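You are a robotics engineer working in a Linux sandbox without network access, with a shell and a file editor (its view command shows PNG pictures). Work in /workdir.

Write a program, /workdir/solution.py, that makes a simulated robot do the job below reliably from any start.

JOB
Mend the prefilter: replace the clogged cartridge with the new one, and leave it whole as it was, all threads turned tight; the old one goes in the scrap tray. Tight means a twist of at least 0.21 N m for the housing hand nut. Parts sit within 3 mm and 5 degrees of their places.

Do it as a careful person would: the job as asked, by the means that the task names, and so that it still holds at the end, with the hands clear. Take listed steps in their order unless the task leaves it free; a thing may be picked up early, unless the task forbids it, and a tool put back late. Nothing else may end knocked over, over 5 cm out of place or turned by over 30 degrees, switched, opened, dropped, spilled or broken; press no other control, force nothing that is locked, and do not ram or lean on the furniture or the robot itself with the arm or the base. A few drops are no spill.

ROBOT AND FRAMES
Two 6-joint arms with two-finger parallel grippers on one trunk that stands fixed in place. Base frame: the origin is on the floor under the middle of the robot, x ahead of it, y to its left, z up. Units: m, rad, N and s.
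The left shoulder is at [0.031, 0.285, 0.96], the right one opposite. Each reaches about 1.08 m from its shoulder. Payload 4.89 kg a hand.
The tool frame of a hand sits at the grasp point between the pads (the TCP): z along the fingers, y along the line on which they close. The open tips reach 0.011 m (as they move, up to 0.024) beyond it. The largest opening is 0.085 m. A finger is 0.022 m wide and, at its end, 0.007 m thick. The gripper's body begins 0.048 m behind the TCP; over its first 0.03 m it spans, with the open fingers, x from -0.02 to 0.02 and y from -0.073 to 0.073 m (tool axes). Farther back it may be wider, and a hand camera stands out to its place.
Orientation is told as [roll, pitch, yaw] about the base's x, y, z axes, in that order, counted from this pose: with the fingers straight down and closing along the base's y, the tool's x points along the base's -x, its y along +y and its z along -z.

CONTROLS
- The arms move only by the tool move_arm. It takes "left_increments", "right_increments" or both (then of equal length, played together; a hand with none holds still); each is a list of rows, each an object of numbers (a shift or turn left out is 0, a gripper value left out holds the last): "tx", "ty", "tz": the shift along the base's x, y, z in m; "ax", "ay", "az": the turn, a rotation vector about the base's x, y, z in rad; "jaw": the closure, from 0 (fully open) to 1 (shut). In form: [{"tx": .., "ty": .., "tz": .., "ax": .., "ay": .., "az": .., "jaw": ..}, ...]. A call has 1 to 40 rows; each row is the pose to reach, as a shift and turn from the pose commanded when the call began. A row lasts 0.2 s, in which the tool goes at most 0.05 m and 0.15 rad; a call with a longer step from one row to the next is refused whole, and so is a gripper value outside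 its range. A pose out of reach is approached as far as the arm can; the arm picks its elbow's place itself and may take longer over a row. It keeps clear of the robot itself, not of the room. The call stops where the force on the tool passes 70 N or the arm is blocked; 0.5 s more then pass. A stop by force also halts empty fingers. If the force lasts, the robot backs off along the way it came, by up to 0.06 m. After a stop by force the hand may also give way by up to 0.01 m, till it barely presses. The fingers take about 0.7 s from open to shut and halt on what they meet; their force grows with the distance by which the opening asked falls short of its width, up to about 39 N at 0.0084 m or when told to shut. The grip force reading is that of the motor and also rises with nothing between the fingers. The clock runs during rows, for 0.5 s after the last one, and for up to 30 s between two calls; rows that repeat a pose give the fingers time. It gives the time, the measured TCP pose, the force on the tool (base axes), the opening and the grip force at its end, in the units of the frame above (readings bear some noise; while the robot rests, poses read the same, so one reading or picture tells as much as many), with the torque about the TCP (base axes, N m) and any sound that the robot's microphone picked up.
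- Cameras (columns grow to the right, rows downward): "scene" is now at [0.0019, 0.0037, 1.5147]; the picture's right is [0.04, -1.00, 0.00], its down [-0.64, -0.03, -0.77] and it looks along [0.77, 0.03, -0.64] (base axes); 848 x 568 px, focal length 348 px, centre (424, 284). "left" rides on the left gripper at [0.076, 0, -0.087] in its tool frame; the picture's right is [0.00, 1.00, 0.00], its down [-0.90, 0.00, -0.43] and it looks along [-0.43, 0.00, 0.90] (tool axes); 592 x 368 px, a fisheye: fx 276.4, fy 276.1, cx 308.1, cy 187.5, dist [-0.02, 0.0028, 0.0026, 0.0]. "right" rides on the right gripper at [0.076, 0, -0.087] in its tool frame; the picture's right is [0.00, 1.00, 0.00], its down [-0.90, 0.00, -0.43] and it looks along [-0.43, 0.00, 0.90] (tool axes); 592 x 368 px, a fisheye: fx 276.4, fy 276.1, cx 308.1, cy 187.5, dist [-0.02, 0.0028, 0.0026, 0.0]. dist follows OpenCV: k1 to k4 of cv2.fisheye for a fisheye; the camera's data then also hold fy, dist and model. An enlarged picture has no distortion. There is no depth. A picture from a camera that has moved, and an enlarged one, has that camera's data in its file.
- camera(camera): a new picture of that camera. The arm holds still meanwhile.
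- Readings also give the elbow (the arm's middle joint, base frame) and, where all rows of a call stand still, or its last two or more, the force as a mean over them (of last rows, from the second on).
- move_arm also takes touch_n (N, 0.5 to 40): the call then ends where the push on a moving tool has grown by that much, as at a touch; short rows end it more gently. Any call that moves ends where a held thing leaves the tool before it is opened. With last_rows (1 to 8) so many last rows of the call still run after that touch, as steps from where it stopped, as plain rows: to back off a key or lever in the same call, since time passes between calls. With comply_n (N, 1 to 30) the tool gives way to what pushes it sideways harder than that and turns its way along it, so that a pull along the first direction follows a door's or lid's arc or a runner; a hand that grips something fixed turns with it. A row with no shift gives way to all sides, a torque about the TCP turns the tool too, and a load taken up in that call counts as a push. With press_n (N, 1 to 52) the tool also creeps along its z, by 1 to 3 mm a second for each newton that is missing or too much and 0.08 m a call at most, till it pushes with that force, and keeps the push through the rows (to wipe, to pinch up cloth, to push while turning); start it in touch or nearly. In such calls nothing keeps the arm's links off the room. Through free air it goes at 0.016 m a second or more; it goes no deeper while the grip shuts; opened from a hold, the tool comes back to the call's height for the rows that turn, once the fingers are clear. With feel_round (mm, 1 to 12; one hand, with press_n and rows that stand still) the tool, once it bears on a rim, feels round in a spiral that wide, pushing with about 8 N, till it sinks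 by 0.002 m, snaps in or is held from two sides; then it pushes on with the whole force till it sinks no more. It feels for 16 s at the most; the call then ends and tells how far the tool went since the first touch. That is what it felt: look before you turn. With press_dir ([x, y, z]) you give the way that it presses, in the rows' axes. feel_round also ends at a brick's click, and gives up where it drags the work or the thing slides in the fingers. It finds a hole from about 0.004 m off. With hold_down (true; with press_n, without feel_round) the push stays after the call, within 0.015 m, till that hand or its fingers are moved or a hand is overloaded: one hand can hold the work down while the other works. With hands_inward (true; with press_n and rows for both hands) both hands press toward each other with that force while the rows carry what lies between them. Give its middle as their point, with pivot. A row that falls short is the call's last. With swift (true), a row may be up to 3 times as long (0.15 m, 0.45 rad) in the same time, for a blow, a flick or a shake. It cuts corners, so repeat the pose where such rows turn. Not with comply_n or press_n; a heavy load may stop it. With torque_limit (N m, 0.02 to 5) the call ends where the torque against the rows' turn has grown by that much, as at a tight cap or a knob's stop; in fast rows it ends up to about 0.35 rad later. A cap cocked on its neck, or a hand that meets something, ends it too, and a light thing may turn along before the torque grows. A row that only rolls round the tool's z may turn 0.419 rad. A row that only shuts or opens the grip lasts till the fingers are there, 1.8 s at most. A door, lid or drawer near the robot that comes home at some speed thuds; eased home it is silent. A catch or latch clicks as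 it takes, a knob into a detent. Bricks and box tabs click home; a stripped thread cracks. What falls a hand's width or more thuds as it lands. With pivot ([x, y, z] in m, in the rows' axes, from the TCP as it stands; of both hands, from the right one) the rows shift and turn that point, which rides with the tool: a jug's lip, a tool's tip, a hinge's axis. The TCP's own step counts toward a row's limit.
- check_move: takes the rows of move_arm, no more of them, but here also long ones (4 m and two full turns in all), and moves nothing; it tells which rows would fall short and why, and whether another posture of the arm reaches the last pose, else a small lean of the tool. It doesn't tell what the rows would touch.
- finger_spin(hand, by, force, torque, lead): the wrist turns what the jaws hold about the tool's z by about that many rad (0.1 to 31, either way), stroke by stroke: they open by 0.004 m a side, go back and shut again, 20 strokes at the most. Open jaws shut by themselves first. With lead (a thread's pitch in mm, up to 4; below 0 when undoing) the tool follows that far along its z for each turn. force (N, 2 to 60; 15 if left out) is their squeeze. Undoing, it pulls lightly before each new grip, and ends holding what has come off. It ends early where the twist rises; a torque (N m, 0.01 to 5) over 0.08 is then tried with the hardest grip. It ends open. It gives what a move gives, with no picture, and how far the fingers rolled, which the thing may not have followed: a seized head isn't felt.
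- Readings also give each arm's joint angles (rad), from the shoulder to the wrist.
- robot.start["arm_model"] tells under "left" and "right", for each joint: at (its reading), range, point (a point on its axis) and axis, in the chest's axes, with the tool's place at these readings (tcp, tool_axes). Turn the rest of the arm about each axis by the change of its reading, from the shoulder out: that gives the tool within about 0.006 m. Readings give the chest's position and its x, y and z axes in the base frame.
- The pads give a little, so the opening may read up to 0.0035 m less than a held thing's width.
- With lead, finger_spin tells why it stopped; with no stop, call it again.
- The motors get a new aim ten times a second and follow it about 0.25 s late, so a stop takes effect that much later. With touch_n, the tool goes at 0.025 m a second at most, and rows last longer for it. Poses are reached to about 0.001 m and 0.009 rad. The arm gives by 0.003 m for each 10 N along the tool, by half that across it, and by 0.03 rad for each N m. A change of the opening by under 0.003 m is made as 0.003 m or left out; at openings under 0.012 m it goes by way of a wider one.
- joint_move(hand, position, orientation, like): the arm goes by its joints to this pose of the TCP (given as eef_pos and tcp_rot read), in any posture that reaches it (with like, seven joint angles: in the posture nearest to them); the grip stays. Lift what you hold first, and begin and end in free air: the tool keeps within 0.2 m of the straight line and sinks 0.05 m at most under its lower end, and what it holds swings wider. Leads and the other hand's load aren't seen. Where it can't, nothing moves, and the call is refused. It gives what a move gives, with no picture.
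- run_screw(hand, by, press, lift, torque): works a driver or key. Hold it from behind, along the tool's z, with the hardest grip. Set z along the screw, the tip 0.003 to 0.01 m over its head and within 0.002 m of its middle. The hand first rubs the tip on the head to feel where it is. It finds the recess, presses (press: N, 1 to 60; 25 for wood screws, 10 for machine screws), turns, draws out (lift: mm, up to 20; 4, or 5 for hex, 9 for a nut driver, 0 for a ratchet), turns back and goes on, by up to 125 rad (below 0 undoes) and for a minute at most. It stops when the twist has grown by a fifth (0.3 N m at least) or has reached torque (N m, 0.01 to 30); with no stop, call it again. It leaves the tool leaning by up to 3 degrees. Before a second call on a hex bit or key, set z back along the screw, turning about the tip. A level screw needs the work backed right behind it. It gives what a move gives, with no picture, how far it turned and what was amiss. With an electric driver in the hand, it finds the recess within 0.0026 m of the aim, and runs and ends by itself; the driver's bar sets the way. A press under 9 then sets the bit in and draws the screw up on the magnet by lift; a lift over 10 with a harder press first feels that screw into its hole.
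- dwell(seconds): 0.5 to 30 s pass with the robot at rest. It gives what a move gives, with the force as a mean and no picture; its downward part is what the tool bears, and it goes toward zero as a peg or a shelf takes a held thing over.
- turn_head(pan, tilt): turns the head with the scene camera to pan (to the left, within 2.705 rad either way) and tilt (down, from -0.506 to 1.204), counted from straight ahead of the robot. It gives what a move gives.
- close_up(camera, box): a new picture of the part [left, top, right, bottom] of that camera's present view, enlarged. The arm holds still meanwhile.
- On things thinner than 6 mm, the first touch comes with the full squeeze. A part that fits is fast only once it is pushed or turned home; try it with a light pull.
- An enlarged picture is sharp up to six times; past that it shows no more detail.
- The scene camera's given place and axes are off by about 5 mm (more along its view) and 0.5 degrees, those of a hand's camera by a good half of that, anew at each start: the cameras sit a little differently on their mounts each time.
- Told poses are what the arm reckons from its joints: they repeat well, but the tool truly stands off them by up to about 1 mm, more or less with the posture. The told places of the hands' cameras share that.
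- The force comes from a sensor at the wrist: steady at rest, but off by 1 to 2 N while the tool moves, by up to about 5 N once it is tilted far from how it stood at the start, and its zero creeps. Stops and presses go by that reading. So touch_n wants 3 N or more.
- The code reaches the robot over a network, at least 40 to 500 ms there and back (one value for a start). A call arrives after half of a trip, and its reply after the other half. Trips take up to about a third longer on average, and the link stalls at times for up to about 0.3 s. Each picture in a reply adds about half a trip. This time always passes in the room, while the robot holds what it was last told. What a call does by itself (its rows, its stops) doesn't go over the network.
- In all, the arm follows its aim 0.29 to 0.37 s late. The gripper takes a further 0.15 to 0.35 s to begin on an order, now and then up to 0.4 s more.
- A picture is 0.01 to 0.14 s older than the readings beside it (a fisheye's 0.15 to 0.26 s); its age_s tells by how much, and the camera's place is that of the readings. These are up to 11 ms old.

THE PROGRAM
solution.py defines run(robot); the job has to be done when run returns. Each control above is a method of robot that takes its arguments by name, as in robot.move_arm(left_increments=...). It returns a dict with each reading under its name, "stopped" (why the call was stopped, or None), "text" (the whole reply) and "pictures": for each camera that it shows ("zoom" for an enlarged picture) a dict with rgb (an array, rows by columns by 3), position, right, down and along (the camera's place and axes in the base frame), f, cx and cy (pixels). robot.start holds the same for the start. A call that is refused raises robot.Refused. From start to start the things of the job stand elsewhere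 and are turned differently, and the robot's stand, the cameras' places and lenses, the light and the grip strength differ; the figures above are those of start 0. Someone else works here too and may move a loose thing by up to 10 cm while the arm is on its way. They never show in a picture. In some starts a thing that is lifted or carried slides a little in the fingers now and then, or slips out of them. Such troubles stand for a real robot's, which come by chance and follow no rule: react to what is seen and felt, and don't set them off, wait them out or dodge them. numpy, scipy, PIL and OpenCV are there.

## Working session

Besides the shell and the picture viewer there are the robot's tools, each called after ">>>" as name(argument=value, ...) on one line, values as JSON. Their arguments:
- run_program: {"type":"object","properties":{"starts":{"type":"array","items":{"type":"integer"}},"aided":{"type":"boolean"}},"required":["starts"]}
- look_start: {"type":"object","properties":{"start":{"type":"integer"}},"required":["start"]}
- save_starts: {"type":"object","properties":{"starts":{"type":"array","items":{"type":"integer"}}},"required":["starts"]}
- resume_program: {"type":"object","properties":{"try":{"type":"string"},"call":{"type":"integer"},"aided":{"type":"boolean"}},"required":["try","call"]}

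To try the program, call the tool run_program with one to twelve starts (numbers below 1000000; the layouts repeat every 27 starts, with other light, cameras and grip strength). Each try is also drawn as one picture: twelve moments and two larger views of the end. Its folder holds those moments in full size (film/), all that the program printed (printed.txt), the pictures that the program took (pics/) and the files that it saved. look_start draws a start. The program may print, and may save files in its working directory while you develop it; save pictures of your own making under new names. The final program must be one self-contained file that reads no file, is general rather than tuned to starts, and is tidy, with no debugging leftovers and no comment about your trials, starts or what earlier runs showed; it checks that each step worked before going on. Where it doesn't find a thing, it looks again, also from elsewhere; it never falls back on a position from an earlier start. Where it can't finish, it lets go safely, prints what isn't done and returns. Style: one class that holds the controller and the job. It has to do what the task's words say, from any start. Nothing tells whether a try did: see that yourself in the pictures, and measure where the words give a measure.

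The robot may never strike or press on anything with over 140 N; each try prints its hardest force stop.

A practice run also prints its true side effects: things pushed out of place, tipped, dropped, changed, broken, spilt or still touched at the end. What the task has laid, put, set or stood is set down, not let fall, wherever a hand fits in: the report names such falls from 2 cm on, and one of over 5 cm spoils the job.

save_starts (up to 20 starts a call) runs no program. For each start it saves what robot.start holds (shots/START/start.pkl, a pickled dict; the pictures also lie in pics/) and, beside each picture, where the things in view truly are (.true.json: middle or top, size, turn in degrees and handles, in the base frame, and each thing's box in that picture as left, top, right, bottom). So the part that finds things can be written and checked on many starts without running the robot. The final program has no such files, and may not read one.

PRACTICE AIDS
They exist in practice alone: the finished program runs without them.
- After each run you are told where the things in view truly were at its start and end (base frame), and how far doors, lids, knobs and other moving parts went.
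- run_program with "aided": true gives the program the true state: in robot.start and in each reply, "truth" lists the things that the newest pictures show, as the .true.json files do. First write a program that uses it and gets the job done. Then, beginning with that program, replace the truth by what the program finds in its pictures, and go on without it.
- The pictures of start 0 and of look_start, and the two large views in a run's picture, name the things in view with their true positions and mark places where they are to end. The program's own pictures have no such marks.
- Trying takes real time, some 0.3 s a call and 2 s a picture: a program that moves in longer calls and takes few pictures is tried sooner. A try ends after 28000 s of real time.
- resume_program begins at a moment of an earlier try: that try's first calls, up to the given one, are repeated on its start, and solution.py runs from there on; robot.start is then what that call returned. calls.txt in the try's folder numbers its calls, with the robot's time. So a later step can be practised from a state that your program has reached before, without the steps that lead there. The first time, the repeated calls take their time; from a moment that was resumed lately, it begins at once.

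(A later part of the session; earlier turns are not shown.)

```bash
cd /workdir && cat dev/main.py | head -430
```

```text
"""Changes the cartridge of the prefilter.

The nut and the housing are taken off and stood on the bench, the clogged cartridge goes to the
scrap tray, and the new cartridge, the housing and the nut go back over the centre rod.
A part's pose is the middle of its top face and its axis, which points from foot to top.
"""
import cv2
import numpy as np
from scipy.optimize import least_squares
from scipy.spatial.transform import Rotation

UP = np.array([0.0, 0.0, 1.0])
HANDS = ("left", "right")
NUT, HOUSING, OLD, NEW = "hand nut", "housing", "clogged cartridge", "new cartridge"

# body: length of the wide part; hole: radius of the bore in the top; seat: height of the top over
# the bench when fitted; depth: how far under the top the TCP grips; side: colour of the mantle.
CARTRIDGE = dict(radius=0.0212, height=0.064, body=0.064, hole=0.0045, seat=0.098, depth=0.010)
PARTS = {
    NUT: dict(radius=0.016, height=0.019, body=0.011, hole=0.0043, seat=0.131, depth=-0.008,
              colour="dark", side="dark"),
    HOUSING: dict(radius=0.0287, height=0.078, body=0.078, hole=0.0045, seat=0.112, depth=0.012,
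                  colour="blue", side="blue"),
    OLD: dict(CARTRIDGE, colour="soiled", side="brown"),
    NEW: dict(CARTRIDGE, colour="white", side="white"),
}
ROD_TIP = 0.128         # over the bench
THREAD_LENGTH = 0.0085  # the nut rides this far over its seat before the thread takes it
TRAY_FLOOR, TRAY_RIM = 0.004, 0.030
PITCH = 0.00125
STROKE = 5.4            # rad, one sweep of the wrist
TWIST = 0.45            # N m, about twice what counts as tight

OPENING = 0.085
ARM_BASE = {"left": np.array([0.06, 0.42, 0.96]), "right": np.array([0.06, -0.42, 0.96])}
OUTWARD = {"left": 1.0, "right": -1.0}
ARM_SPAN, WRIST_SIDE, WRIST_LINK, TOOL_LENGTH = 0.808, 0.134, 0.100, 0.242
LEANS = (0.38, 0.52, 0.68)


def unit(vector):
    return vector / (np.linalg.norm(vector, axis=-1, keepdims=True) + 1e-12)


def ramp(value, low, high):
    return np.clip((value - low) / (high - low), 0.0, 1.0)


def apart(a, b):
    """Level distance between points."""
    return np.linalg.norm((a - b)[..., :2], axis=-1)


def grid(centre, spans, step):
    ticks = [np.arange(-round(span / step), round(span / step) + 1) * step for span in spans]
    return centre + np.stack(np.meshgrid(*ticks, indexing="ij"), -1)


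def attitude(yaw, lean):
    """Tool axes with the fingers closing level and leaning from plumb towards the direction yaw."""
    return Rotation.from_euler("ZY", [yaw, -lean]).as_matrix() @ np.diag([-1.0, 1.0, -1.0])


class PrefilterJob:
    def __init__(self, robot):
        self.robot = robot
        self.readings = dict(robot.start)
        self.lenses = {name: (robot.start["pictures"][name], self.mount(name)) for name in ("scene", *HANDS)}
        self.camera_errors = {}
        self.base = None        # the point of the bench top under the rod
        self.pipes = None       # their direction
        self.tray = None        # corners of its rim
        self.bench = None       # points of the bench top and the free room round each
        self.places = {}        # part -> (top, axis) as last seen
        self.held = None        # (hand, part, top and axis in the tool's axes)
        self.nut_hand = None

    # ------------------------------------------------------------------ moving

    def call(self, control, **arguments):
        reply = getattr(self.robot, control)(**arguments)
        self.readings.update(reply)
        return reply

    def pose(self, hand):
        turn = Rotation.from_euler("xyz", self.readings[hand + "_tcp_rot"]).as_matrix()
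        return np.array(self.readings[hand + "_eef_pos"]), turn @ attitude(0.0, 0.0)

    def play(self, hand, steps, first=(), **options):
        """Runs rows of (shift, turn); tells whether the call was stopped."""
        rows = [dict(zip(("tx", "ty", "tz", "ax", "ay", "az"), map(float, step))) for step in steps]
        return bool(self.call("move_arm", **{hand + "_increments": [*first, *rows]}, **options)["stopped"])

    def move(self, hand, position, frame=None, pace=0.035, **options):
        """A straight move that starts and ends softly; tells whether it was stopped."""
        here, now = self.pose(hand)
        turn = np.zeros(3) if frame is None else Rotation.from_matrix(frame @ now.T).as_rotvec()
        count = int(max(np.linalg.norm(position - here) / pace, np.linalg.norm(turn) / 0.105)) + 1
        share = np.linspace(0.0, 1.0, min(count, 38) + 1)[1:]
        share = share - 0.35 * np.sin(2 * np.pi * share) / (2 * np.pi)
        return self.play(hand, np.outer([*share, 1.0, 1.0], np.r_[position - here, turn]), **options)

    def go(self, hand, position, frame=None, pace=0.035, within=0.012):
        """A move through free air that has to arrive; corrects until it is within the tolerance."""
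        for _ in range(3):
            if self.move(hand, position, frame, pace):
                raise RuntimeError(f"the {hand} arm was stopped: {self.readings['stopped']}")
            miss = np.linalg.norm(self.pose(hand)[0] - position)
            if miss < within:
                return
        if miss > max(within, 0.003):
            raise RuntimeError(f"the {hand} arm falls {miss * 1000:.0f} mm short")

    def feel_to(self, hand, position, force):
        """A slow move that ends at a touch; gives how far short of its aim it ended."""
        here = self.pose(hand)[0]
        count = int(np.linalg.norm(position - here) / 0.02) + 1
        self.play(hand, np.outer([*np.arange(1, count + 1) / count, 1.0], np.r_[position - here, 0, 0, 0]), touch_n=force)
        return (position - self.pose(hand)[0]) @ unit(position - here)

    def set_jaws(self, hand, width):
        self.play(hand, [], first=[{"jaw": max(0.0, 1.0 - width / OPENING)}])

    def rise(self, hand, height):
        here = self.pose(hand)[0]
        if here[2] < height - 0.003:
            self.go(hand, np.r_[here[:2], height], pace=0.025)

    def travel(self, hand, position, frame):
        """Up, and then across to over the position, clear of the rod."""
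        height = self.travel_height(frame, self.held)
        self.rise(hand, self.travel_height(self.pose(hand)[1], self.held))
        here, now = self.pose(hand)
        goal = np.r_[position[:2], max(height, position[2])]
        roll = self.wrist(hand, goal, frame)[1] - self.wrist(hand, here, now)[1]
        if abs(roll) > 2.0:
            self.go(hand, here, Rotation.from_rotvec(-0.6 * roll * now[:, 2]).as_matrix() @ now)
        self.go(hand, goal, frame)

    def travel_height(self, frame, held=None):
        lowest = -0.055
        if held:
            _, part, top, axis = held
            lowest = min((frame @ (top - PARTS[part]["height"] * axis))[2] - 0.016, -0.045)
        return self.base[2] + ROD_TIP - lowest

    def rest(self):
        """Takes the hands aside, out of the scene camera's view of the bench."""
        for hand in HANDS:
            aside = ARM_BASE[hand] + [0.45, -0.03 * OUTWARD[hand], 0.16]
            if np.linalg.norm(self.pose(hand)[0] - aside) > 0.02:
                if self.base is None:
                    self.go(hand, aside, attitude(0.0, 0.0))
                else:
                    self.travel(hand, aside, attitude(0.0, 0.0))

    # ------------------------------------------------------------------ planning

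    @staticmethod
    def wrist(hand, position, frame):
        """Spare reach of the arm at a tool pose, and the roll of its last joint."""
        centre = position - TOOL_LENGTH * frame[:, 2] - ARM_BASE[hand]
        heading = np.arctan2(centre[1], centre[0]) + OUTWARD[hand] * np.arcsin(WRIST_SIDE / np.hypot(*centre[:2]))
        normal = np.array([-np.sin(heading), np.cos(heading), 0.0])
        link = unit(np.cross(frame[:, 2], normal))
        joint = centre - WRIST_LINK * link - (centre @ normal) * normal
        return ARM_SPAN - np.linalg.norm(joint), np.arctan2(link @ -frame[:, 1], link @ -frame[:, 0])

    def obstacles(self, but):
        """What stands on the bench, as upright cylinders: x, y, height of the top, radius."""
        things = [(self.base + 0.012 * UP, 0.075), (self.base + 0.041 * UP, 0.037)]
        things += [(self.base + s * self.pipes + 0.036 * UP, 0.011) for s in (-0.076, -0.062, -0.048, 0.048, 0.062, 0.076)]
        things += [(top, PARTS[part]["radius"]) for part, (top, _) in self.places.items()
                   if part != but and not (self.on_rod(part) and but in self.places and self.on_rod(but))]
        things += [(self.base + ROD_TIP * UP, 0.005)] * (not (but in self.places and self.on_rod(but)))
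        for a, b in zip(self.tray, np.roll(self.tray, 1, 0)):
            things += [(point, 0.004) for point in np.linspace(a, b, 15)]
        return np.array([[*top, radius] for top, radius in things])

    def clearance(self, position, frame, width, things):
        """The least gap between the gripper, taken as a set of balls, and the things."""
        finger = [(0.006, width / 2 + 0.003, 0.016, 0.006), (-0.006, width / 2 + 0.003, 0.016, 0.006),
                  (0.0, width / 2 + 0.003, -0.002, 0.012), (0.0, width / 2 + 0.012, -0.026, 0.016),
                  (0.0, 0.05, -0.062, 0.025)]
        balls = np.array([*finger, *np.multiply(finger, [1, -1, 1, 1]), (0.0, 0.0, -0.09, 0.04),
                          (0.0, 0.0, -0.15, 0.05), (0.08, 0.0, -0.097, 0.03), (0.045, 0.0, -0.12, 0.03)])
        centres = position + balls[:, :3] @ frame.T
        beside = np.maximum(apart(centres[:, None], things[:, :3]) - things[:, 3], 0.0)
        above = np.maximum(centres[:, 2:] - things[:, 2], 0.0)
        return (np.hypot(beside, above) - balls[:, 3:]).min()

    def stance(self, hand, part, hold, top, things):
        """The best tool pose with the part, held as given, upright at top: cost, position, frame."""
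        point, axis = hold
        lean = np.arctan2(-axis[0], -axis[2])
        heading = np.arctan2(*(top - ARM_BASE[hand])[1::-1])
        best = (np.inf, None, None)
        for swing in np.linspace(-2.0, 2.0, 41):
            frame = attitude(heading + swing, lean)
            position = top - frame @ point
            high = np.r_[position[:2], self.travel_height(frame, (hand, part, point, axis))]
            spare = min(self.wrist(hand, position, frame)[0], self.wrist(hand, high, frame)[0])
            gap = self.clearance(position, frame, self.open_width(part), things)
            cost = abs(swing) + 3 * ramp(gap, 0.015, 0.0) + 500 * max(-gap, 0.0) + ramp(spare, 0.04, 0.0)
            if spare > 0 and cost < best[0]:
                best = (cost, position, frame)
        return best

    def plan_grip(self, part, hands, goal):
        """Picks the hand and its lean so that it reaches both the part and the goal."""
        top = self.places[part][0]
        things = self.obstacles(part)
        options = []
        for hand in hands:
            for lean in (0.0,) if part == NUT else LEANS:
                axis = attitude(0.0, lean).T @ UP
                hold = (PARTS[part]["depth"] * axis, axis)
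                cost, position, frame = self.stance(hand, part, hold, top, things)
                if goal is not None and self.stance(hand, part, hold, goal, things)[1] is None:
                    continue
                options.append((cost + 2 * lean + apart(top, ARM_BASE[hand]), hand, frame))
        cost, hand, frame = min(options, key=lambda option: option[0], default=(np.inf, None, None))
        if frame is None:
            raise RuntimeError(f"the {part} is out of reach")
        return hand, frame

    @staticmethod
    def open_width(part):
        return 2 * PARTS[part]["radius"] + 0.018

    def on_rod(self, part):
        return apart(self.places[part][0], self.base) < 0.012

    def seat(self, part):
        return self.base + PARTS[part]["seat"] * UP

    def free_spot(self, hand, part):
        """A place on the bench with room round it, near the filter and well within reach."""
        points, room = self.bench
        cost = -4 * np.minimum(room, 0.1) + apart(points, self.base)
        cost += 4 * np.maximum(apart(points, ARM_BASE[hand]) - 0.78, 0.0)
        cost[(room < PARTS[part]["radius"] + 0.02) | (apart(points, ARM_BASE[hand]) > 0.88)] = np.inf
        if not np.isfinite(cost.min()):
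            raise RuntimeError(f"there is no room for the {part}")
        return points[np.argmin(cost)]

    # ------------------------------------------------------------------ pictures

    def mount(self, camera):
        return (np.zeros(3), np.eye(3)) if camera == "scene" else self.pose(camera)

    def lens(self, camera):
        """The data that a picture of this camera would have now."""
        view, (origin, axes) = self.lenses[camera]
        position, frame = self.mount(camera)
        turn = frame @ axes.T
        return dict(view, position=position + turn @ (view["position"] - origin),
                    **{name: turn @ view[name] for name in ("right", "down", "along")})

    def look(self, camera, points=None, part=None):
        """A picture, enlarged round the points if any are given, with the camera's known error taken out."""
        if points is None:
            view = self.call("camera", camera=camera)["pictures"][camera]
            self.lenses[camera] = (view, self.mount(camera))
        else:
            lens = self.lens(camera)
            pixels = self.project(lens, points).reshape(-1, 2)
            size = np.array(lens["rgb"].shape[1::-1])
            low = np.clip(pixels.min(0), 0, size - 60)
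            high = np.clip(pixels.max(0), low + 50, size)
            view = self.call("close_up", camera=camera, box=[int(edge) for edge in (*low, *high)])["pictures"]["zoom"]
        key = (camera, part == NUT and camera != "scene")
        error = self.camera_errors.get(key, self.camera_errors.get((camera, not key[1]), np.zeros(3)))
        axes = np.array([view[name] for name in ("right", "down", "along")])
        return dict(view, position=view["position"] - error @ axes, colours=self.colours(view["rgb"]),
                    key=key, error=error, axes=axes)

    def calibrate(self, view, seen, known):
        """Learns the camera's error from a point whose place is known."""
        self.camera_errors[view["key"]] = view["error"] + view["axes"] @ (seen - known)

    @staticmethod
    def project(view, points):
        ray = np.asarray(points) - view["position"]
        x, y, z = ray @ view["right"], ray @ view["down"], ray @ view["along"]
        if view.get("model") == "fisheye":
            off = np.hypot(x, y) + 1e-9
            angle = np.arctan2(off, z)
            scale = angle * np.polyval([*view["dist"][::-1], 1.0], angle * angle) / off
        else:
            scale = 1.0 / np.maximum(z, 1e-3)
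        return np.stack([view["cx"] - 0.5 + view["f"] * x * scale,
                         view["cy"] - 0.5 + view.get("fy", view["f"]) * y * scale], -1)

    @staticmethod
    def sample(image, pixels):
        flat = np.clip(pixels, -9, 9999).reshape(-1, 2).astype(np.float32)
        padded = np.pad(flat, ((0, -len(flat) % 1024), (0, 0))).reshape(-1, 1024, 2)
        values = cv2.remap(image, padded, None, cv2.INTER_LINEAR, borderValue=0).reshape(-1, *image.shape[2:])
        return values[:len(flat)].reshape(pixels.shape[:-1] + image.shape[2:])

    def shows(self, view, colour, points):
        return self.sample(view["colours"][colour], self.project(view, points))

    @staticmethod
    def colours(rgb):
        """How much each pixel looks like each material; the green bench sets the white balance."""
        rgb = cv2.GaussianBlur(rgb.astype(np.float32), (0, 0), 0.8) + 6.0
        red, blue = np.log(rgb[..., 0] / rgb[..., 1]), np.log(rgb[..., 2] / rgb[..., 1])
        light = rgb.max(-1)
        greenish = (red < -0.12) & (red > -0.55) & (blue < 0.02) & (blue > -0.35) & (light > 70)
        level, tint = (np.median(light[greenish]), np.median(red[greenish])) if greenish.mean() > 0.01 else (180.0, -0.28)
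        light = light / level
        not_green = ramp(red - tint, 0.08, 0.16)
        maps = dict(
            bench=(1 - not_green) * ramp(red - tint, -0.35, -0.25) * ramp(blue, 0.08, 0.02) * ramp(light, 0.4, 0.55),
            blue=ramp(blue, 0.10, 0.22) * ramp(blue - red, 0.15, 0.3),
            red=ramp(red, 0.35, 0.55) * ramp(blue, -0.45, -0.3),
            white=not_green * ramp(red, 0.3, 0.2) * ramp(blue, -0.5, -0.4) * ramp(blue, 0.2, 0.1) * ramp(light, 0.35, 0.5),
            brown=ramp(red, 0.15, 0.3) * ramp(blue, -0.35, -0.5),
            dark=ramp(light, 0.62, 0.48) * ramp(np.abs(blue - red), 0.4, 0.25) * ramp(red, 0.4, 0.25))
        maps["copper"] = maps["brown"] * ramp(light, 0.4, 0.6)
        maps["soiled"] = np.maximum(maps["white"], maps["brown"])
        return {name: values.astype(np.float32) for name, values in maps.items()}

    @staticmethod
    def outline(eye, tops, axes, radius, length, count):
        """Points round the silhouettes of cylinders (top arc, side, foot arc, side) and their radial directions."""
        rise = np.sum((eye - tops) * axes, -1, keepdims=True)
        level = eye - tops - rise * axes
        half = np.arccos(np.minimum(radius / (np.linalg.norm(level, axis=-1, keepdims=True) + 1e-9), 1.0))
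        s = (np.arange(count) + 0.5) / count
        near, far = half * (2 * s - 1), half + 2 * (np.pi - half) * s
        angle = np.concatenate([np.where(rise > 0, far, near), -half + 0 * s,
                                np.where(rise < -length, far, near), half + 0 * s], -1)[..., None]
        depth = np.concatenate([0 * s, s, 1 + 0 * s, s])[:, None] * length
        radial = np.cos(angle) * unit(level)[:, None] + np.sin(angle) * np.cross(axes, unit(level))[:, None]
        return tops[:, None] + radius * radial - depth * axes[:, None], radial

    def match(self, view, part, tops, axes, margin):
        """The pose, among those given, whose silhouette has the part's colour inside and not outside."""
        spec = PARTS[part]
        tops = tops.reshape(-1, 3)
        axes = np.broadcast_to(axes, tops.shape)
        mantle = tops - 0.5 * spec["body"] * axes
        towards = unit(view["position"] - mantle)
        mantle = mantle + spec["radius"] * unit(towards - np.sum(towards * axes, -1, keepdims=True) * axes)
        likely = self.shows(view, spec["side"], mantle) > 0.3
        if not likely.any():
            return tops[0], axes[0], 0.0
        tops, axes = tops[likely], axes[likely]

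        def likeness(grow):
            points, _ = self.outline(view["position"], tops + grow * axes, axes, spec["radius"] + grow, spec["body"] + 2 * grow, 6)
            return self.shows(view, spec["colour"], points).mean(-1)

        scores = 0.7 * likeness(-margin) + 0.3 * likeness(-0.4 * min(spec["radius"], spec["body"])) - likeness(margin)
        best = np.argmax(scores)
        return tops[best], axes[best], scores[best]

    def find_edges(self, view, image, part, top, axis, reach):
        """Model points on the silhouette and the top's rim, and the nearest edge in the picture for each."""
        spec, count = PARTS[part], 28
        points, radial = (a[0] for a in self.outline(view["position"], top[None], axis[None], spec["radius"], spec["body"], count))
        tangent = np.cross(axis, radial)
        tangent[count:2 * count] = tangent[3 * count:] = axis
        inner = np.tile(top - 0.5 * spec["body"] * axis, (4 * count, 1))
        if (view["position"] - top) @ axis > 0.01:
            near = radial[2 * count:3 * count]
            points, tangent = np.vstack([points, top + spec["radius"] * near]), np.vstack([tangent, np.cross(axis, near)])
            inner = np.vstack([inner, np.tile(top, (count, 1))])
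        rim = (np.arange(len(points)) >= 4 * count)[:, None]
        pixel = self.project(view, points)
        along = unit(self.project(view, points + 1e-4 * tangent) - pixel)
        normal = along[:, ::-1] * [1, -1]
        normal *= np.sign(np.sum(normal * (pixel - self.project(view, inner)), -1))[:, None]
        steps = np.arange(-reach, reach + 0.1, 0.5)
        line = pixel[:, None] + steps[:, None] * normal[:, None]

        def across(picture, offset):
            return np.mean([self.sample(picture, line + (offset * normal + k * along)[:, None]) for k in (-1.5, 0, 1.5)], 0)

        change = across(image, 1.0) - across(image, -1.0)
        inside, outside = (across(view["colours"][spec["colour"]], offset) for offset in (-3.5, 3.5))
        sharp = np.where(rim, -change.sum(-1) / 1.7, np.linalg.norm(change, axis=-1))
        peak = (sharp >= np.roll(sharp, 1, 1)) & (sharp > np.roll(sharp, -1, 1)) & (sharp > 0.25) & (np.abs(steps) < reach)
        merit = peak * np.sqrt(np.abs(sharp)) * np.exp(-0.5 * (steps / reach) ** 2)
        merit *= np.where(rim, outside, inside * (1 - 0.85 * outside))
        best = np.clip(merit.argmax(1), 1, len(steps) - 2)
        a, b, c = (sharp[np.arange(len(best)), best + k] for k in (-1, 0, 1))
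        found = pixel + (steps[best] + 0.25 * (a - c) / np.minimum(a - 2 * b + c, -1e-6))[:, None] * normal
        good = (merit.max(1) > 0.2) & np.all((found > 4) & (found < np.array(image.shape[1::-1]) - 5), -1)
        return points[good], found[good], normal[good], len(good)

    def fit(self, view, part, top, axis, hinge=None):
        """Fits the part's edges to the picture, letting it tilt about hinge; gives top, axis and the share that agrees."""
        image = np.sqrt(cv2.GaussianBlur(view["rgb"].astype(np.float32), (0, 0), 0.9))
        hinge = np.zeros(3) if hinge is None else hinge
        for reach in (14, 9, 6, 4, 3):
            points, found, normal, total = self.find_edges(view, image, part, top, axis, reach)
            if len(points) < 12:
                return top, axis, 0.0

            def misses(q):
                moved = top + 0.01 * q[:3] + Rotation.from_rotvec(0.1 * q[3] * hinge).apply(points - top)
                return np.sum((self.project(view, moved) - found) * normal, -1)

            q = least_squares(lambda q: np.r_[misses(q), q], np.zeros(4), loss="cauchy", f_scale=max(reach / 5, 0.6)).x
            support = np.sum(np.abs(misses(q)) < 1.5) / total
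            top, axis = top + 0.01 * q[:3], Rotation.from_rotvec(0.1 * q[3] * hinge).apply(axis)
        return top, axis, support

    def inspect(self, camera, part, top, play=0.008):
        """A close look at an upright part near top; gives the picture and its top, or None if it is not there."""
        spec = PARTS[part]
        reach = spec["radius"] + play + 0.006
        view = self.look(camera, grid(top - 0.5 * spec["body"] * UP, (reach, reach, 0.0), reach)
                         + np.array([-1, 1])[:, None] * (0.5 * spec["body"] + play) * UP, part)
        near, _, score = self.match(view, part, grid(top, (play, play, min(play, 0.012)), max(play / 8, 0.001)), UP, 0.002)
        near, _, support = self.fit(view, part, near, UP)
        return view, (near if score > 0.45 and support > 0.3 else None)

    def inspect_hold(self):
        """Checks that the part is still in the fingers, and measures how it sits there."""
        hand, part, point, axis = self.held
        self.check_hold()
        spec = PARTS[part]
        position, frame = self.pose(hand)
        top, axis = position + frame @ point, frame @ axis
        reach = spec["radius"] + 0.016
```

```bash
cd /workdir && cat dev/main.py | tail -n +431
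```

```text
        view = self.look(hand, np.array([grid(top - depth * axis, (reach, reach, 0.008), 0.008) for depth in (0, spec["body"])]), part)
        shifts = grid(np.zeros(3), (0.012, 0.0, 0.015), 0.0015).reshape(-1, 3) @ frame.T
        turns = Rotation.from_rotvec(np.linspace(-0.3, 0.3, 13)[:, None] * frame[:, 1]).apply(axis)
        top, axis, score = self.match(view, part, top + np.tile(shifts, (len(turns), 1)), np.repeat(turns, len(shifts), 0), 0.0015)
        top, axis, support = self.fit(view, part, top, axis, frame[:, 1])
        if score > 0.4 and support > 0.3:
            self.held = (hand, part, frame.T @ (top - position), frame.T @ axis)

    def check_hold(self):
        hand, part = self.held[:2]
        if abs(self.readings[hand + "_grip_width"] - 2 * PARTS[part]["radius"] + 0.001) > 0.004:
            raise RuntimeError(f"the {part} is not in the fingers")

    # ------------------------------------------------------------------ finding things

    def spot_filter(self):
        """The housing's top as the scene camera sees it, or None."""
        view = self.look("scene")
        _, _, stats, middles = cv2.connectedComponentsWithStats((view["colours"]["blue"] > 0.5).astype(np.uint8))
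        tops = [np.zeros((0, 3))]
        for u, v in middles[1:][stats[1:, cv2.CC_STAT_AREA] > 60]:
            ray = unit(np.array([u - view["cx"], v - view["cy"], view["f"]]) @ view["axes"])
            line = view["position"] + np.arange(0.7, 1.5, 0.02)[:, None] * ray + 0.04 * UP
            line = line[(line[:, 0] < 1.15) & (np.abs(line[:, 1]) < 0.6) & (line[:, 2] < 1.05)]
            tops += [grid(point, (0.0, 0.006, 0.009), 0.003).reshape(-1, 3) for point in line]
        if len(tops) == 1:
            return None
        top, _, score = self.match(view, HOUSING, np.vstack(tops), UP, 0.004)
        if score < 0.5:
            return None
        view = self.look("scene", grid(top, (0.07, 0.07, 0.07), 0.07))
        line = top + np.linspace(-0.2, 0.2, 41)[:, None] * unit(top - view["position"])
        top, _, score = self.match(view, HOUSING, np.array([grid(point, (0.0, 0.006, 0.012), 0.002) for point in line]), UP, 0.0015)
        top, _, support = self.fit(view, HOUSING, top, UP)
        return (view, top) if score > 0.5 and support > 0.3 else None

    def find_filter(self):
        """Finds the filter from the head, then measures it with a hand: two opposite views and a touch."""
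        self.rest()
        for pan in (0.0, 0.35, -0.35):
            self.call("turn_head", pan=pan, tilt=0.75)
            sight = self.spot_filter()
            if sight:
                break
        else:
            raise RuntimeError("the filter is not to be seen")
        scene, rough = sight
        self.base = rough - PARTS[HOUSING]["seat"] * UP
        hand = self.nut_hand = min(HANDS, key=lambda name: apart(rough, ARM_BASE[name]))
        self.set_jaws(hand, 0.044)
        nearer = -0.05 * unit((rough - ARM_BASE[hand]) * [1, 1, 0])
        self.travel(hand, self.seat(NUT) + nearer + 0.1 * UP, self.plumb(hand, 0.0))
        view = self.look(hand)
        line = rough + np.linspace(-0.09, 0.09, 31)[:, None] * unit(rough - scene["position"])
        top, _, score = self.match(view, HOUSING, np.array([grid(point, (0.0, 0.018, 0.018), 0.002) for point in line]), UP, 0.002)
        top = self.inspect(hand, NUT, top + PARTS[NUT]["height"] * UP, play=0.012)[1]
        if score < 0.4 or top is None:
            raise RuntimeError("the hand camera does not find the nut")
        sights = []
        for roll in (-np.pi / 2, np.pi / 2):
            self.base = top - PARTS[NUT]["seat"] * UP
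            self.roll_to(hand, roll)
            self.go(hand, top + 0.038 * UP)
            sights.append(self.inspect(hand, NUT, top, play=0.012))
            if sights[-1][1] is None:
                raise RuntimeError("the hand camera does not find the nut")
        top = (sights[0][1] + sights[1][1]) / 2
        self.go(hand, top + 0.02 * UP, within=0.001)
        if self.feel_to(hand, top - 0.01 * UP, 4.0) < 0.002:
            raise RuntimeError("the fingers do not feel the housing")
        lid = np.r_[top[:2], self.pose(hand)[0][2] - 0.0217]
        self.go(hand, top + 0.038 * UP)
        self.base = lid - PARTS[HOUSING]["seat"] * UP
        self.calibrate(*sights[1], self.seat(NUT))
        self.calibrate(scene, rough, lid)
        self.places = {part: (self.seat(part), UP) for part in (OLD, HOUSING, NUT)}

    def find_tray(self, view):
        """Updates the tray's rim from the red patch in a picture; tells whether it was seen."""
        step = 0.002
        points = grid(self.base + 0.5 * TRAY_RIM * UP, (0.35, 0.55, 0.0), step)[:, :, 0]
        red = cv2.morphologyEx((self.shows(view, "red", points) > 0.5).astype(np.uint8), cv2.MORPH_OPEN, np.ones((3, 3)))
        red = cv2.morphologyEx(red, cv2.MORPH_CLOSE, np.ones((9, 9)))
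        patches = cv2.findContours(red, cv2.RETR_EXTERNAL, cv2.CHAIN_APPROX_SIMPLE)[0]
        patch = max(patches, key=cv2.contourArea, default=None)
        if patch is None or cv2.contourArea(patch) * step ** 2 < 0.008:
            return False
        corners = cv2.boxPoints(cv2.minAreaRect(patch))[:, ::-1] * step + points[0, 0, :2]
        corners = corners.mean(0) + 0.92 * (corners - corners.mean(0))
        self.tray = np.c_[corners, np.full(4, self.base[2] + TRAY_RIM)]
        return True

    def map_bench(self, view):
        """Notes the direction of the pipes and how much free bench there is round each point."""
        around = grid(np.zeros(3), (0.07, 0.07, 0.0), 0.002).reshape(-1, 3)
        around = around[np.linalg.norm(around, axis=1) < 0.07]
        copper = self.shows(view, "copper", self.base + 0.028 * UP + around)
        angle = np.angle(np.sum(copper * (around[:, 0] + 1j * around[:, 1]) ** 2)) / 2
        self.pipes = np.array([np.cos(angle), np.sin(angle), 0.0])
        step = 0.004
        points = grid(self.base, (0.35, 0.55, 0.0), step)[:, :, 0]
        free = cv2.medianBlur((self.shows(view, "bench", points) > 0.5).astype(np.uint8), 5)
        room = cv2.distanceTransform(np.pad(free, 1), cv2.DIST_L2, 5)[1:-1, 1:-1] * step
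        self.bench = (points.reshape(-1, 3), room.ravel())

    def search(self, view, part):
        """Looks for a part on the bench and on the rod; gives its pose or None."""
        spec = PARTS[part]
        tops = grid(self.base + spec["height"] * UP, (0.3, 0.55, 0.0), 0.003).reshape(-1, 3)
        ring = (spec["radius"] + 0.008) * np.array([[np.cos(a), np.sin(a), 0.0] for a in np.arange(12) * np.pi / 6])
        ring = tops[:, None] + ring - spec["height"] * UP
        ground = np.maximum(self.shows(view, "bench", ring), self.shows(view, "red", ring)).mean(1)
        tops = tops[(ground > 0.2) & (apart(tops, self.base) > 0.05)]
        for other, (top, _) in self.places.items():
            if other != part:
                tops = tops[apart(tops, top) > 0.03]
        tops = np.vstack([tops, self.seat(part) + np.arange(0.0, 0.04, 0.002)[:, None] * UP])
        top, axis, score = self.match(view, part, tops, UP, 0.0025)
        return (top, axis) if score > 0.5 else None

    def overview(self):
        return self.look("scene", grid(self.base, (0.25, 0.5, 0.0), 0.25))

    def survey(self, part):
        """Looks over the bench with the hands aside, and finds the part."""
        for pan in (None, 0.3, -0.3):
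            self.rest()
            if pan is not None:
                self.call("turn_head", pan=pan, tilt=0.75)
                self.look("scene")
            view = self.overview()
            self.map_bench(view)
            self.find_tray(view)
            for other in (NEW, NUT, HOUSING, OLD):
                if other != part and not (other in self.places and self.on_rod(other)):
                    pose = self.search(view, other)
                    if pose:
                        self.places[other] = pose
            pose = self.search(view, part)
            if pose and self.tray is not None:
                self.places[part] = pose
                return
        raise RuntimeError(f"the {part if self.tray is not None else 'scrap tray'} is not to be seen")

    # ------------------------------------------------------------------ the thread

    def plumb(self, hand, roll):
        """Tool axes straight down over the rod, with the last joint at this roll."""
        frame = attitude(0.0, 0.0)
        return attitude(roll - self.wrist(hand, self.base, frame)[1], 0.0)

    def sweep(self, hand, angle, climb, first=(), last=(), **options):
        """Rolls the plumb tool about its own axis while it climbs; tells whether it was stopped."""
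        count = int(abs(angle) / 0.4) + 1
        steps = np.outer([*np.arange(1, count + 1) / count, 1.0], [0, 0, climb, 0, 0, angle])
        return self.play(hand, [*steps, *(steps[-1] + [0, 0, lift, 0, 0, 0] for lift in last)], first, **options)

    def roll_to(self, hand, roll, height=None, first=()):
        position, frame = self.pose(hand)
        self.sweep(hand, roll - self.wrist(hand, position, frame)[1], 0.0 if height is None else height - position[2], first)

    def regrip(self, hand, roll, top):
        """Opens, winds the wrist back to roll and shuts on the nut again, whose top is at this height."""
        height = top - PARTS[NUT]["depth"]
        self.roll_to(hand, roll, first=[{"jaw": 0.48}])
        aim = np.r_[self.base[:2], height]
        if np.linalg.norm(self.pose(hand)[0] - aim) > 0.0007:
            self.go(hand, aim, self.plumb(hand, roll))
        self.set_jaws(hand, 0.0)
        if not 0.026 < self.readings[hand + "_grip_width"] < 0.036:
            raise RuntimeError("the fingers miss the nut")

    def unscrew(self, hand, top):
        """Undoes the nut stroke by stroke until a light pull lifts it."""
        lead = PITCH * STROKE / (2 * np.pi)
        for _ in range(12):
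            self.regrip(hand, -STROKE / 2, top)
            slack = self.readings[hand + "_contact_force"][2]
            start = self.pose(hand)[0][2]
            if self.sweep(hand, STROKE, lead, last=[0.002] * 3):
                raise RuntimeError("the nut does not turn")
            top = min(top + lead, self.seat(NUT)[2] + THREAD_LENGTH)
            pull = slack - self.readings[hand + "_contact_force"][2]
            if pull < 2.5 and self.pose(hand)[0][2] - start > lead + 0.001:
                if self.feel_to(hand, self.pose(hand)[0] + 0.014 * UP, 6.0) < 0.004:
                    return
        raise RuntimeError("the nut does not come off")

    def screw_down(self, hand, top):
        """Runs the nut down its thread and tightens it."""
        lead = PITCH * STROKE / (2 * np.pi)
        for _ in range(14):
            self.regrip(hand, STROKE / 2, top)
            starting = top > self.seat(NUT)[2] + THREAD_LENGTH - 0.003
            if self.sweep(hand, -STROKE, -lead - 0.001 * starting, torque_limit=0.12):
                self.roll_to(hand, 1.5, first=[{"jaw": 0.48}])
                if self.tighten(hand) and self.tighten(hand):
                    return
            top = max(top - lead, self.seat(NUT)[2])
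        raise RuntimeError("the nut does not come tight")

    def tighten(self, hand):
        reply = self.call("finger_spin", hand=hand, by=1.5, lead=PITCH * 1000, torque=TWIST)
        return "rose to the torque" in (reply["stopped"] or "")

    # ------------------------------------------------------------------ handling parts

    def approach(self, part, hands, goal):
        """Brings an open hand round the part, looking again on the way; gives the hand."""
        spec = PARTS[part]
        hand, frame = self.plan_grip(part, hands, goal)
        top = self.places[part][0]
        fixed = self.on_rod(part)
        if fixed:
            top = np.r_[self.base[:2], top[2]]
        self.set_jaws(hand, self.open_width(part))
        self.travel(hand, top, frame)
        hover = max(top[2], self.base[2] + ROD_TIP * fixed) + 0.04
        for height, play in ((hover, 0.016), (None, 0.006)):
            aim = np.r_[top[:2], top[2] - spec["depth"] if height is None else height]
            if height is None:
                self.go(hand, np.r_[top[:2], hover], frame, within=0.002)
            if self.pose(hand)[0][2] > aim[2] + 0.003 and self.feel_to(hand, aim, 5.0) > 0.004:
                raise RuntimeError(f"the hand meets something on its way to the {part}")
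            view, seen = self.inspect(hand, part, top, play)
            if seen is None:
                raise RuntimeError(f"the {part} is no longer where it was seen")
            if fixed and part != NUT and abs(top[2] - self.seat(part)[2]) < 0.005:
                top = self.seat(part)
                self.calibrate(view, seen, top)
            else:
                top = np.r_[self.base[:2], seen[2]] if fixed else seen
        self.places[part] = (top, UP)
        self.go(hand, top - spec["depth"] * UP, frame, within=0.0007)
        return hand

    def pick(self, part, hands, goal=None):
        """Takes the part from the bench or from the rod and lifts it clear."""
        hand = self.approach(part, hands, goal)
        top = self.places[part][0]
        if part == NUT and self.on_rod(NUT):
            self.unscrew(hand, top[2])
            self.held = (hand, part, np.array([0.0, 0.0, -PARTS[NUT]["depth"]]), -UP)
        else:
            self.set_jaws(hand, 0.0)
            position, frame = self.pose(hand)
            self.held = (hand, part, frame.T @ (top - position), frame.T @ UP)
        self.check_hold()
        self.rise(hand, self.travel_height(self.pose(hand)[1], self.held))
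        self.check_hold()

    def carry(self, top):
        """Carries the held part to over top; gives the tool pose that has it upright there."""
        hand, part = self.held[:2]
        self.places[part] = (top, UP)
        for measured in (False, True):
            _, position, frame = self.stance(hand, part, self.held[2:], top, self.obstacles(part))
            if position is None:
                raise RuntimeError(f"the {hand} hand cannot take the {part} to its place")
            if not measured:
                self.travel(hand, position, frame)
                self.inspect_hold()
        self.go(hand, np.r_[position[:2], self.travel_height(frame, self.held)], frame, within=0.001)
        return position, frame

    def release(self):
        hand, part = self.held[:2]
        self.set_jaws(hand, self.open_width(part))
        self.held = None

    def set_down(self, floor):
        """Stands the held part on a point of the bench or of the tray."""
        hand, part = self.held[:2]
        position, _ = self.carry(floor + PARTS[part]["height"] * UP)
        if abs(self.feel_to(hand, position - 0.012 * UP, 4.0) - 0.012) > 0.005:
            raise RuntimeError(f"the {part} does not come to stand where it should")
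        self.check_hold()
        self.release()

    def slide_on(self):
        """Lowers the held part over the rod, feeling for the hole if it catches."""
        hand, part = self.held[:2]
        position, frame = self.carry(self.seat(part) + THREAD_LENGTH * (part == NUT) * UP)
        for _ in range(3):
            if self.feel_to(hand, position - 0.004 * UP, 5.0) < 0.0065:
                break
            self.check_hold()
            self.play(hand, np.zeros((3, 6)), press_n=8, feel_round=4, press_dir=[0, 0, -1])
            position = np.r_[self.pose(hand)[0][:2], position[2]]
            if self.pose(hand)[0][2] < position[2] + 0.0025:
                break
        else:
            raise RuntimeError(f"the {part} does not go over the rod")
        self.check_hold()
        if part != NUT:
            self.feel_to(hand, self.pose(hand)[0] - 0.006 * UP, 12.0)
        self.release()

    def let_go(self):
        """Puts down whatever a hand still holds and takes the hands away."""
        if self.held:
            hand, part = self.held[:2]
            if self.readings[hand + "_grip_width"] > 0.015:
                self.set_down(self.free_spot(hand, part))
            else:
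                self.held = None
        for hand in HANDS:
            if self.readings[hand + "_finger_force"] > 5:
                self.set_jaws(hand, self.readings[hand + "_grip_width"] + 0.016)

    # ------------------------------------------------------------------ the job

    def in_tray(self, part):
        rim = self.tray[:, :2].astype(np.float32)
        return cv2.pointPolygonTest(rim, tuple(map(float, self.places[part][0][:2])), True) > 0.015

    def take_off(self, part, hand):
        self.survey(part)
        if self.on_rod(part):
            self.pick(part, [hand])
            self.set_down(self.free_spot(hand, part))
            self.survey(part)
        return not self.on_rod(part)

    def scrap(self):
        self.survey(OLD)
        if not self.in_tray(OLD):
            self.pick(OLD, HANDS, self.tray.mean(0) + 0.04 * UP)
            self.set_down(self.tray.mean(0) + (TRAY_FLOOR - TRAY_RIM) * UP)
            self.survey(OLD)
        return self.in_tray(OLD)

    def put_on(self, part, hands):
        self.survey(part)
        hand = hands[0]
        if not self.on_rod(part) or part != NUT:
            self.pick(part, hands, self.seat(part))
            hand = self.held[0]
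            self.slide_on()
        else:
            self.approach(part, hands, None)
        if part == NUT:
            self.screw_down(hand, self.places[NUT][0][2])
        self.rise(hand, self.base[2] + ROD_TIP + 0.04)
        top = self.inspect(hand, part, self.seat(part))[1]
        return top is not None and np.linalg.norm(top - self.seat(part)) < 0.0025

    def run(self):
        steps = [
            ("find the filter", lambda: self.find_filter() or True),
            ("undo the hand nut", lambda: self.take_off(NUT, self.nut_hand)),
            ("take the housing off", lambda: self.take_off(HOUSING, "right")),
            ("put the clogged cartridge in the scrap tray", self.scrap),
            ("fit the new cartridge", lambda: self.put_on(NEW, HANDS)),
            ("put the housing back", lambda: self.put_on(HOUSING, HANDS)),
            ("screw the hand nut tight", lambda: self.put_on(NUT, [self.nut_hand])),
        ]
        for index, (name, step) in enumerate(steps):
            if not self.attempt(name, step):
                print("Not done:", "; ".join(name for name, _ in steps[index:]))
                break
        self.rest()

    def attempt(self, name, step):
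        for _ in range(5):
            try:
                self.let_go()
                if step():
                    print("Done:", name)
                    return True
                print(f"Could not yet {name}: the check afterwards failed")
            except (RuntimeError, self.robot.Refused) as trouble:
                print(f"Could not yet {name}: {trouble}")
        return False


def run(robot):
    PrefilterJob(robot).run()
```

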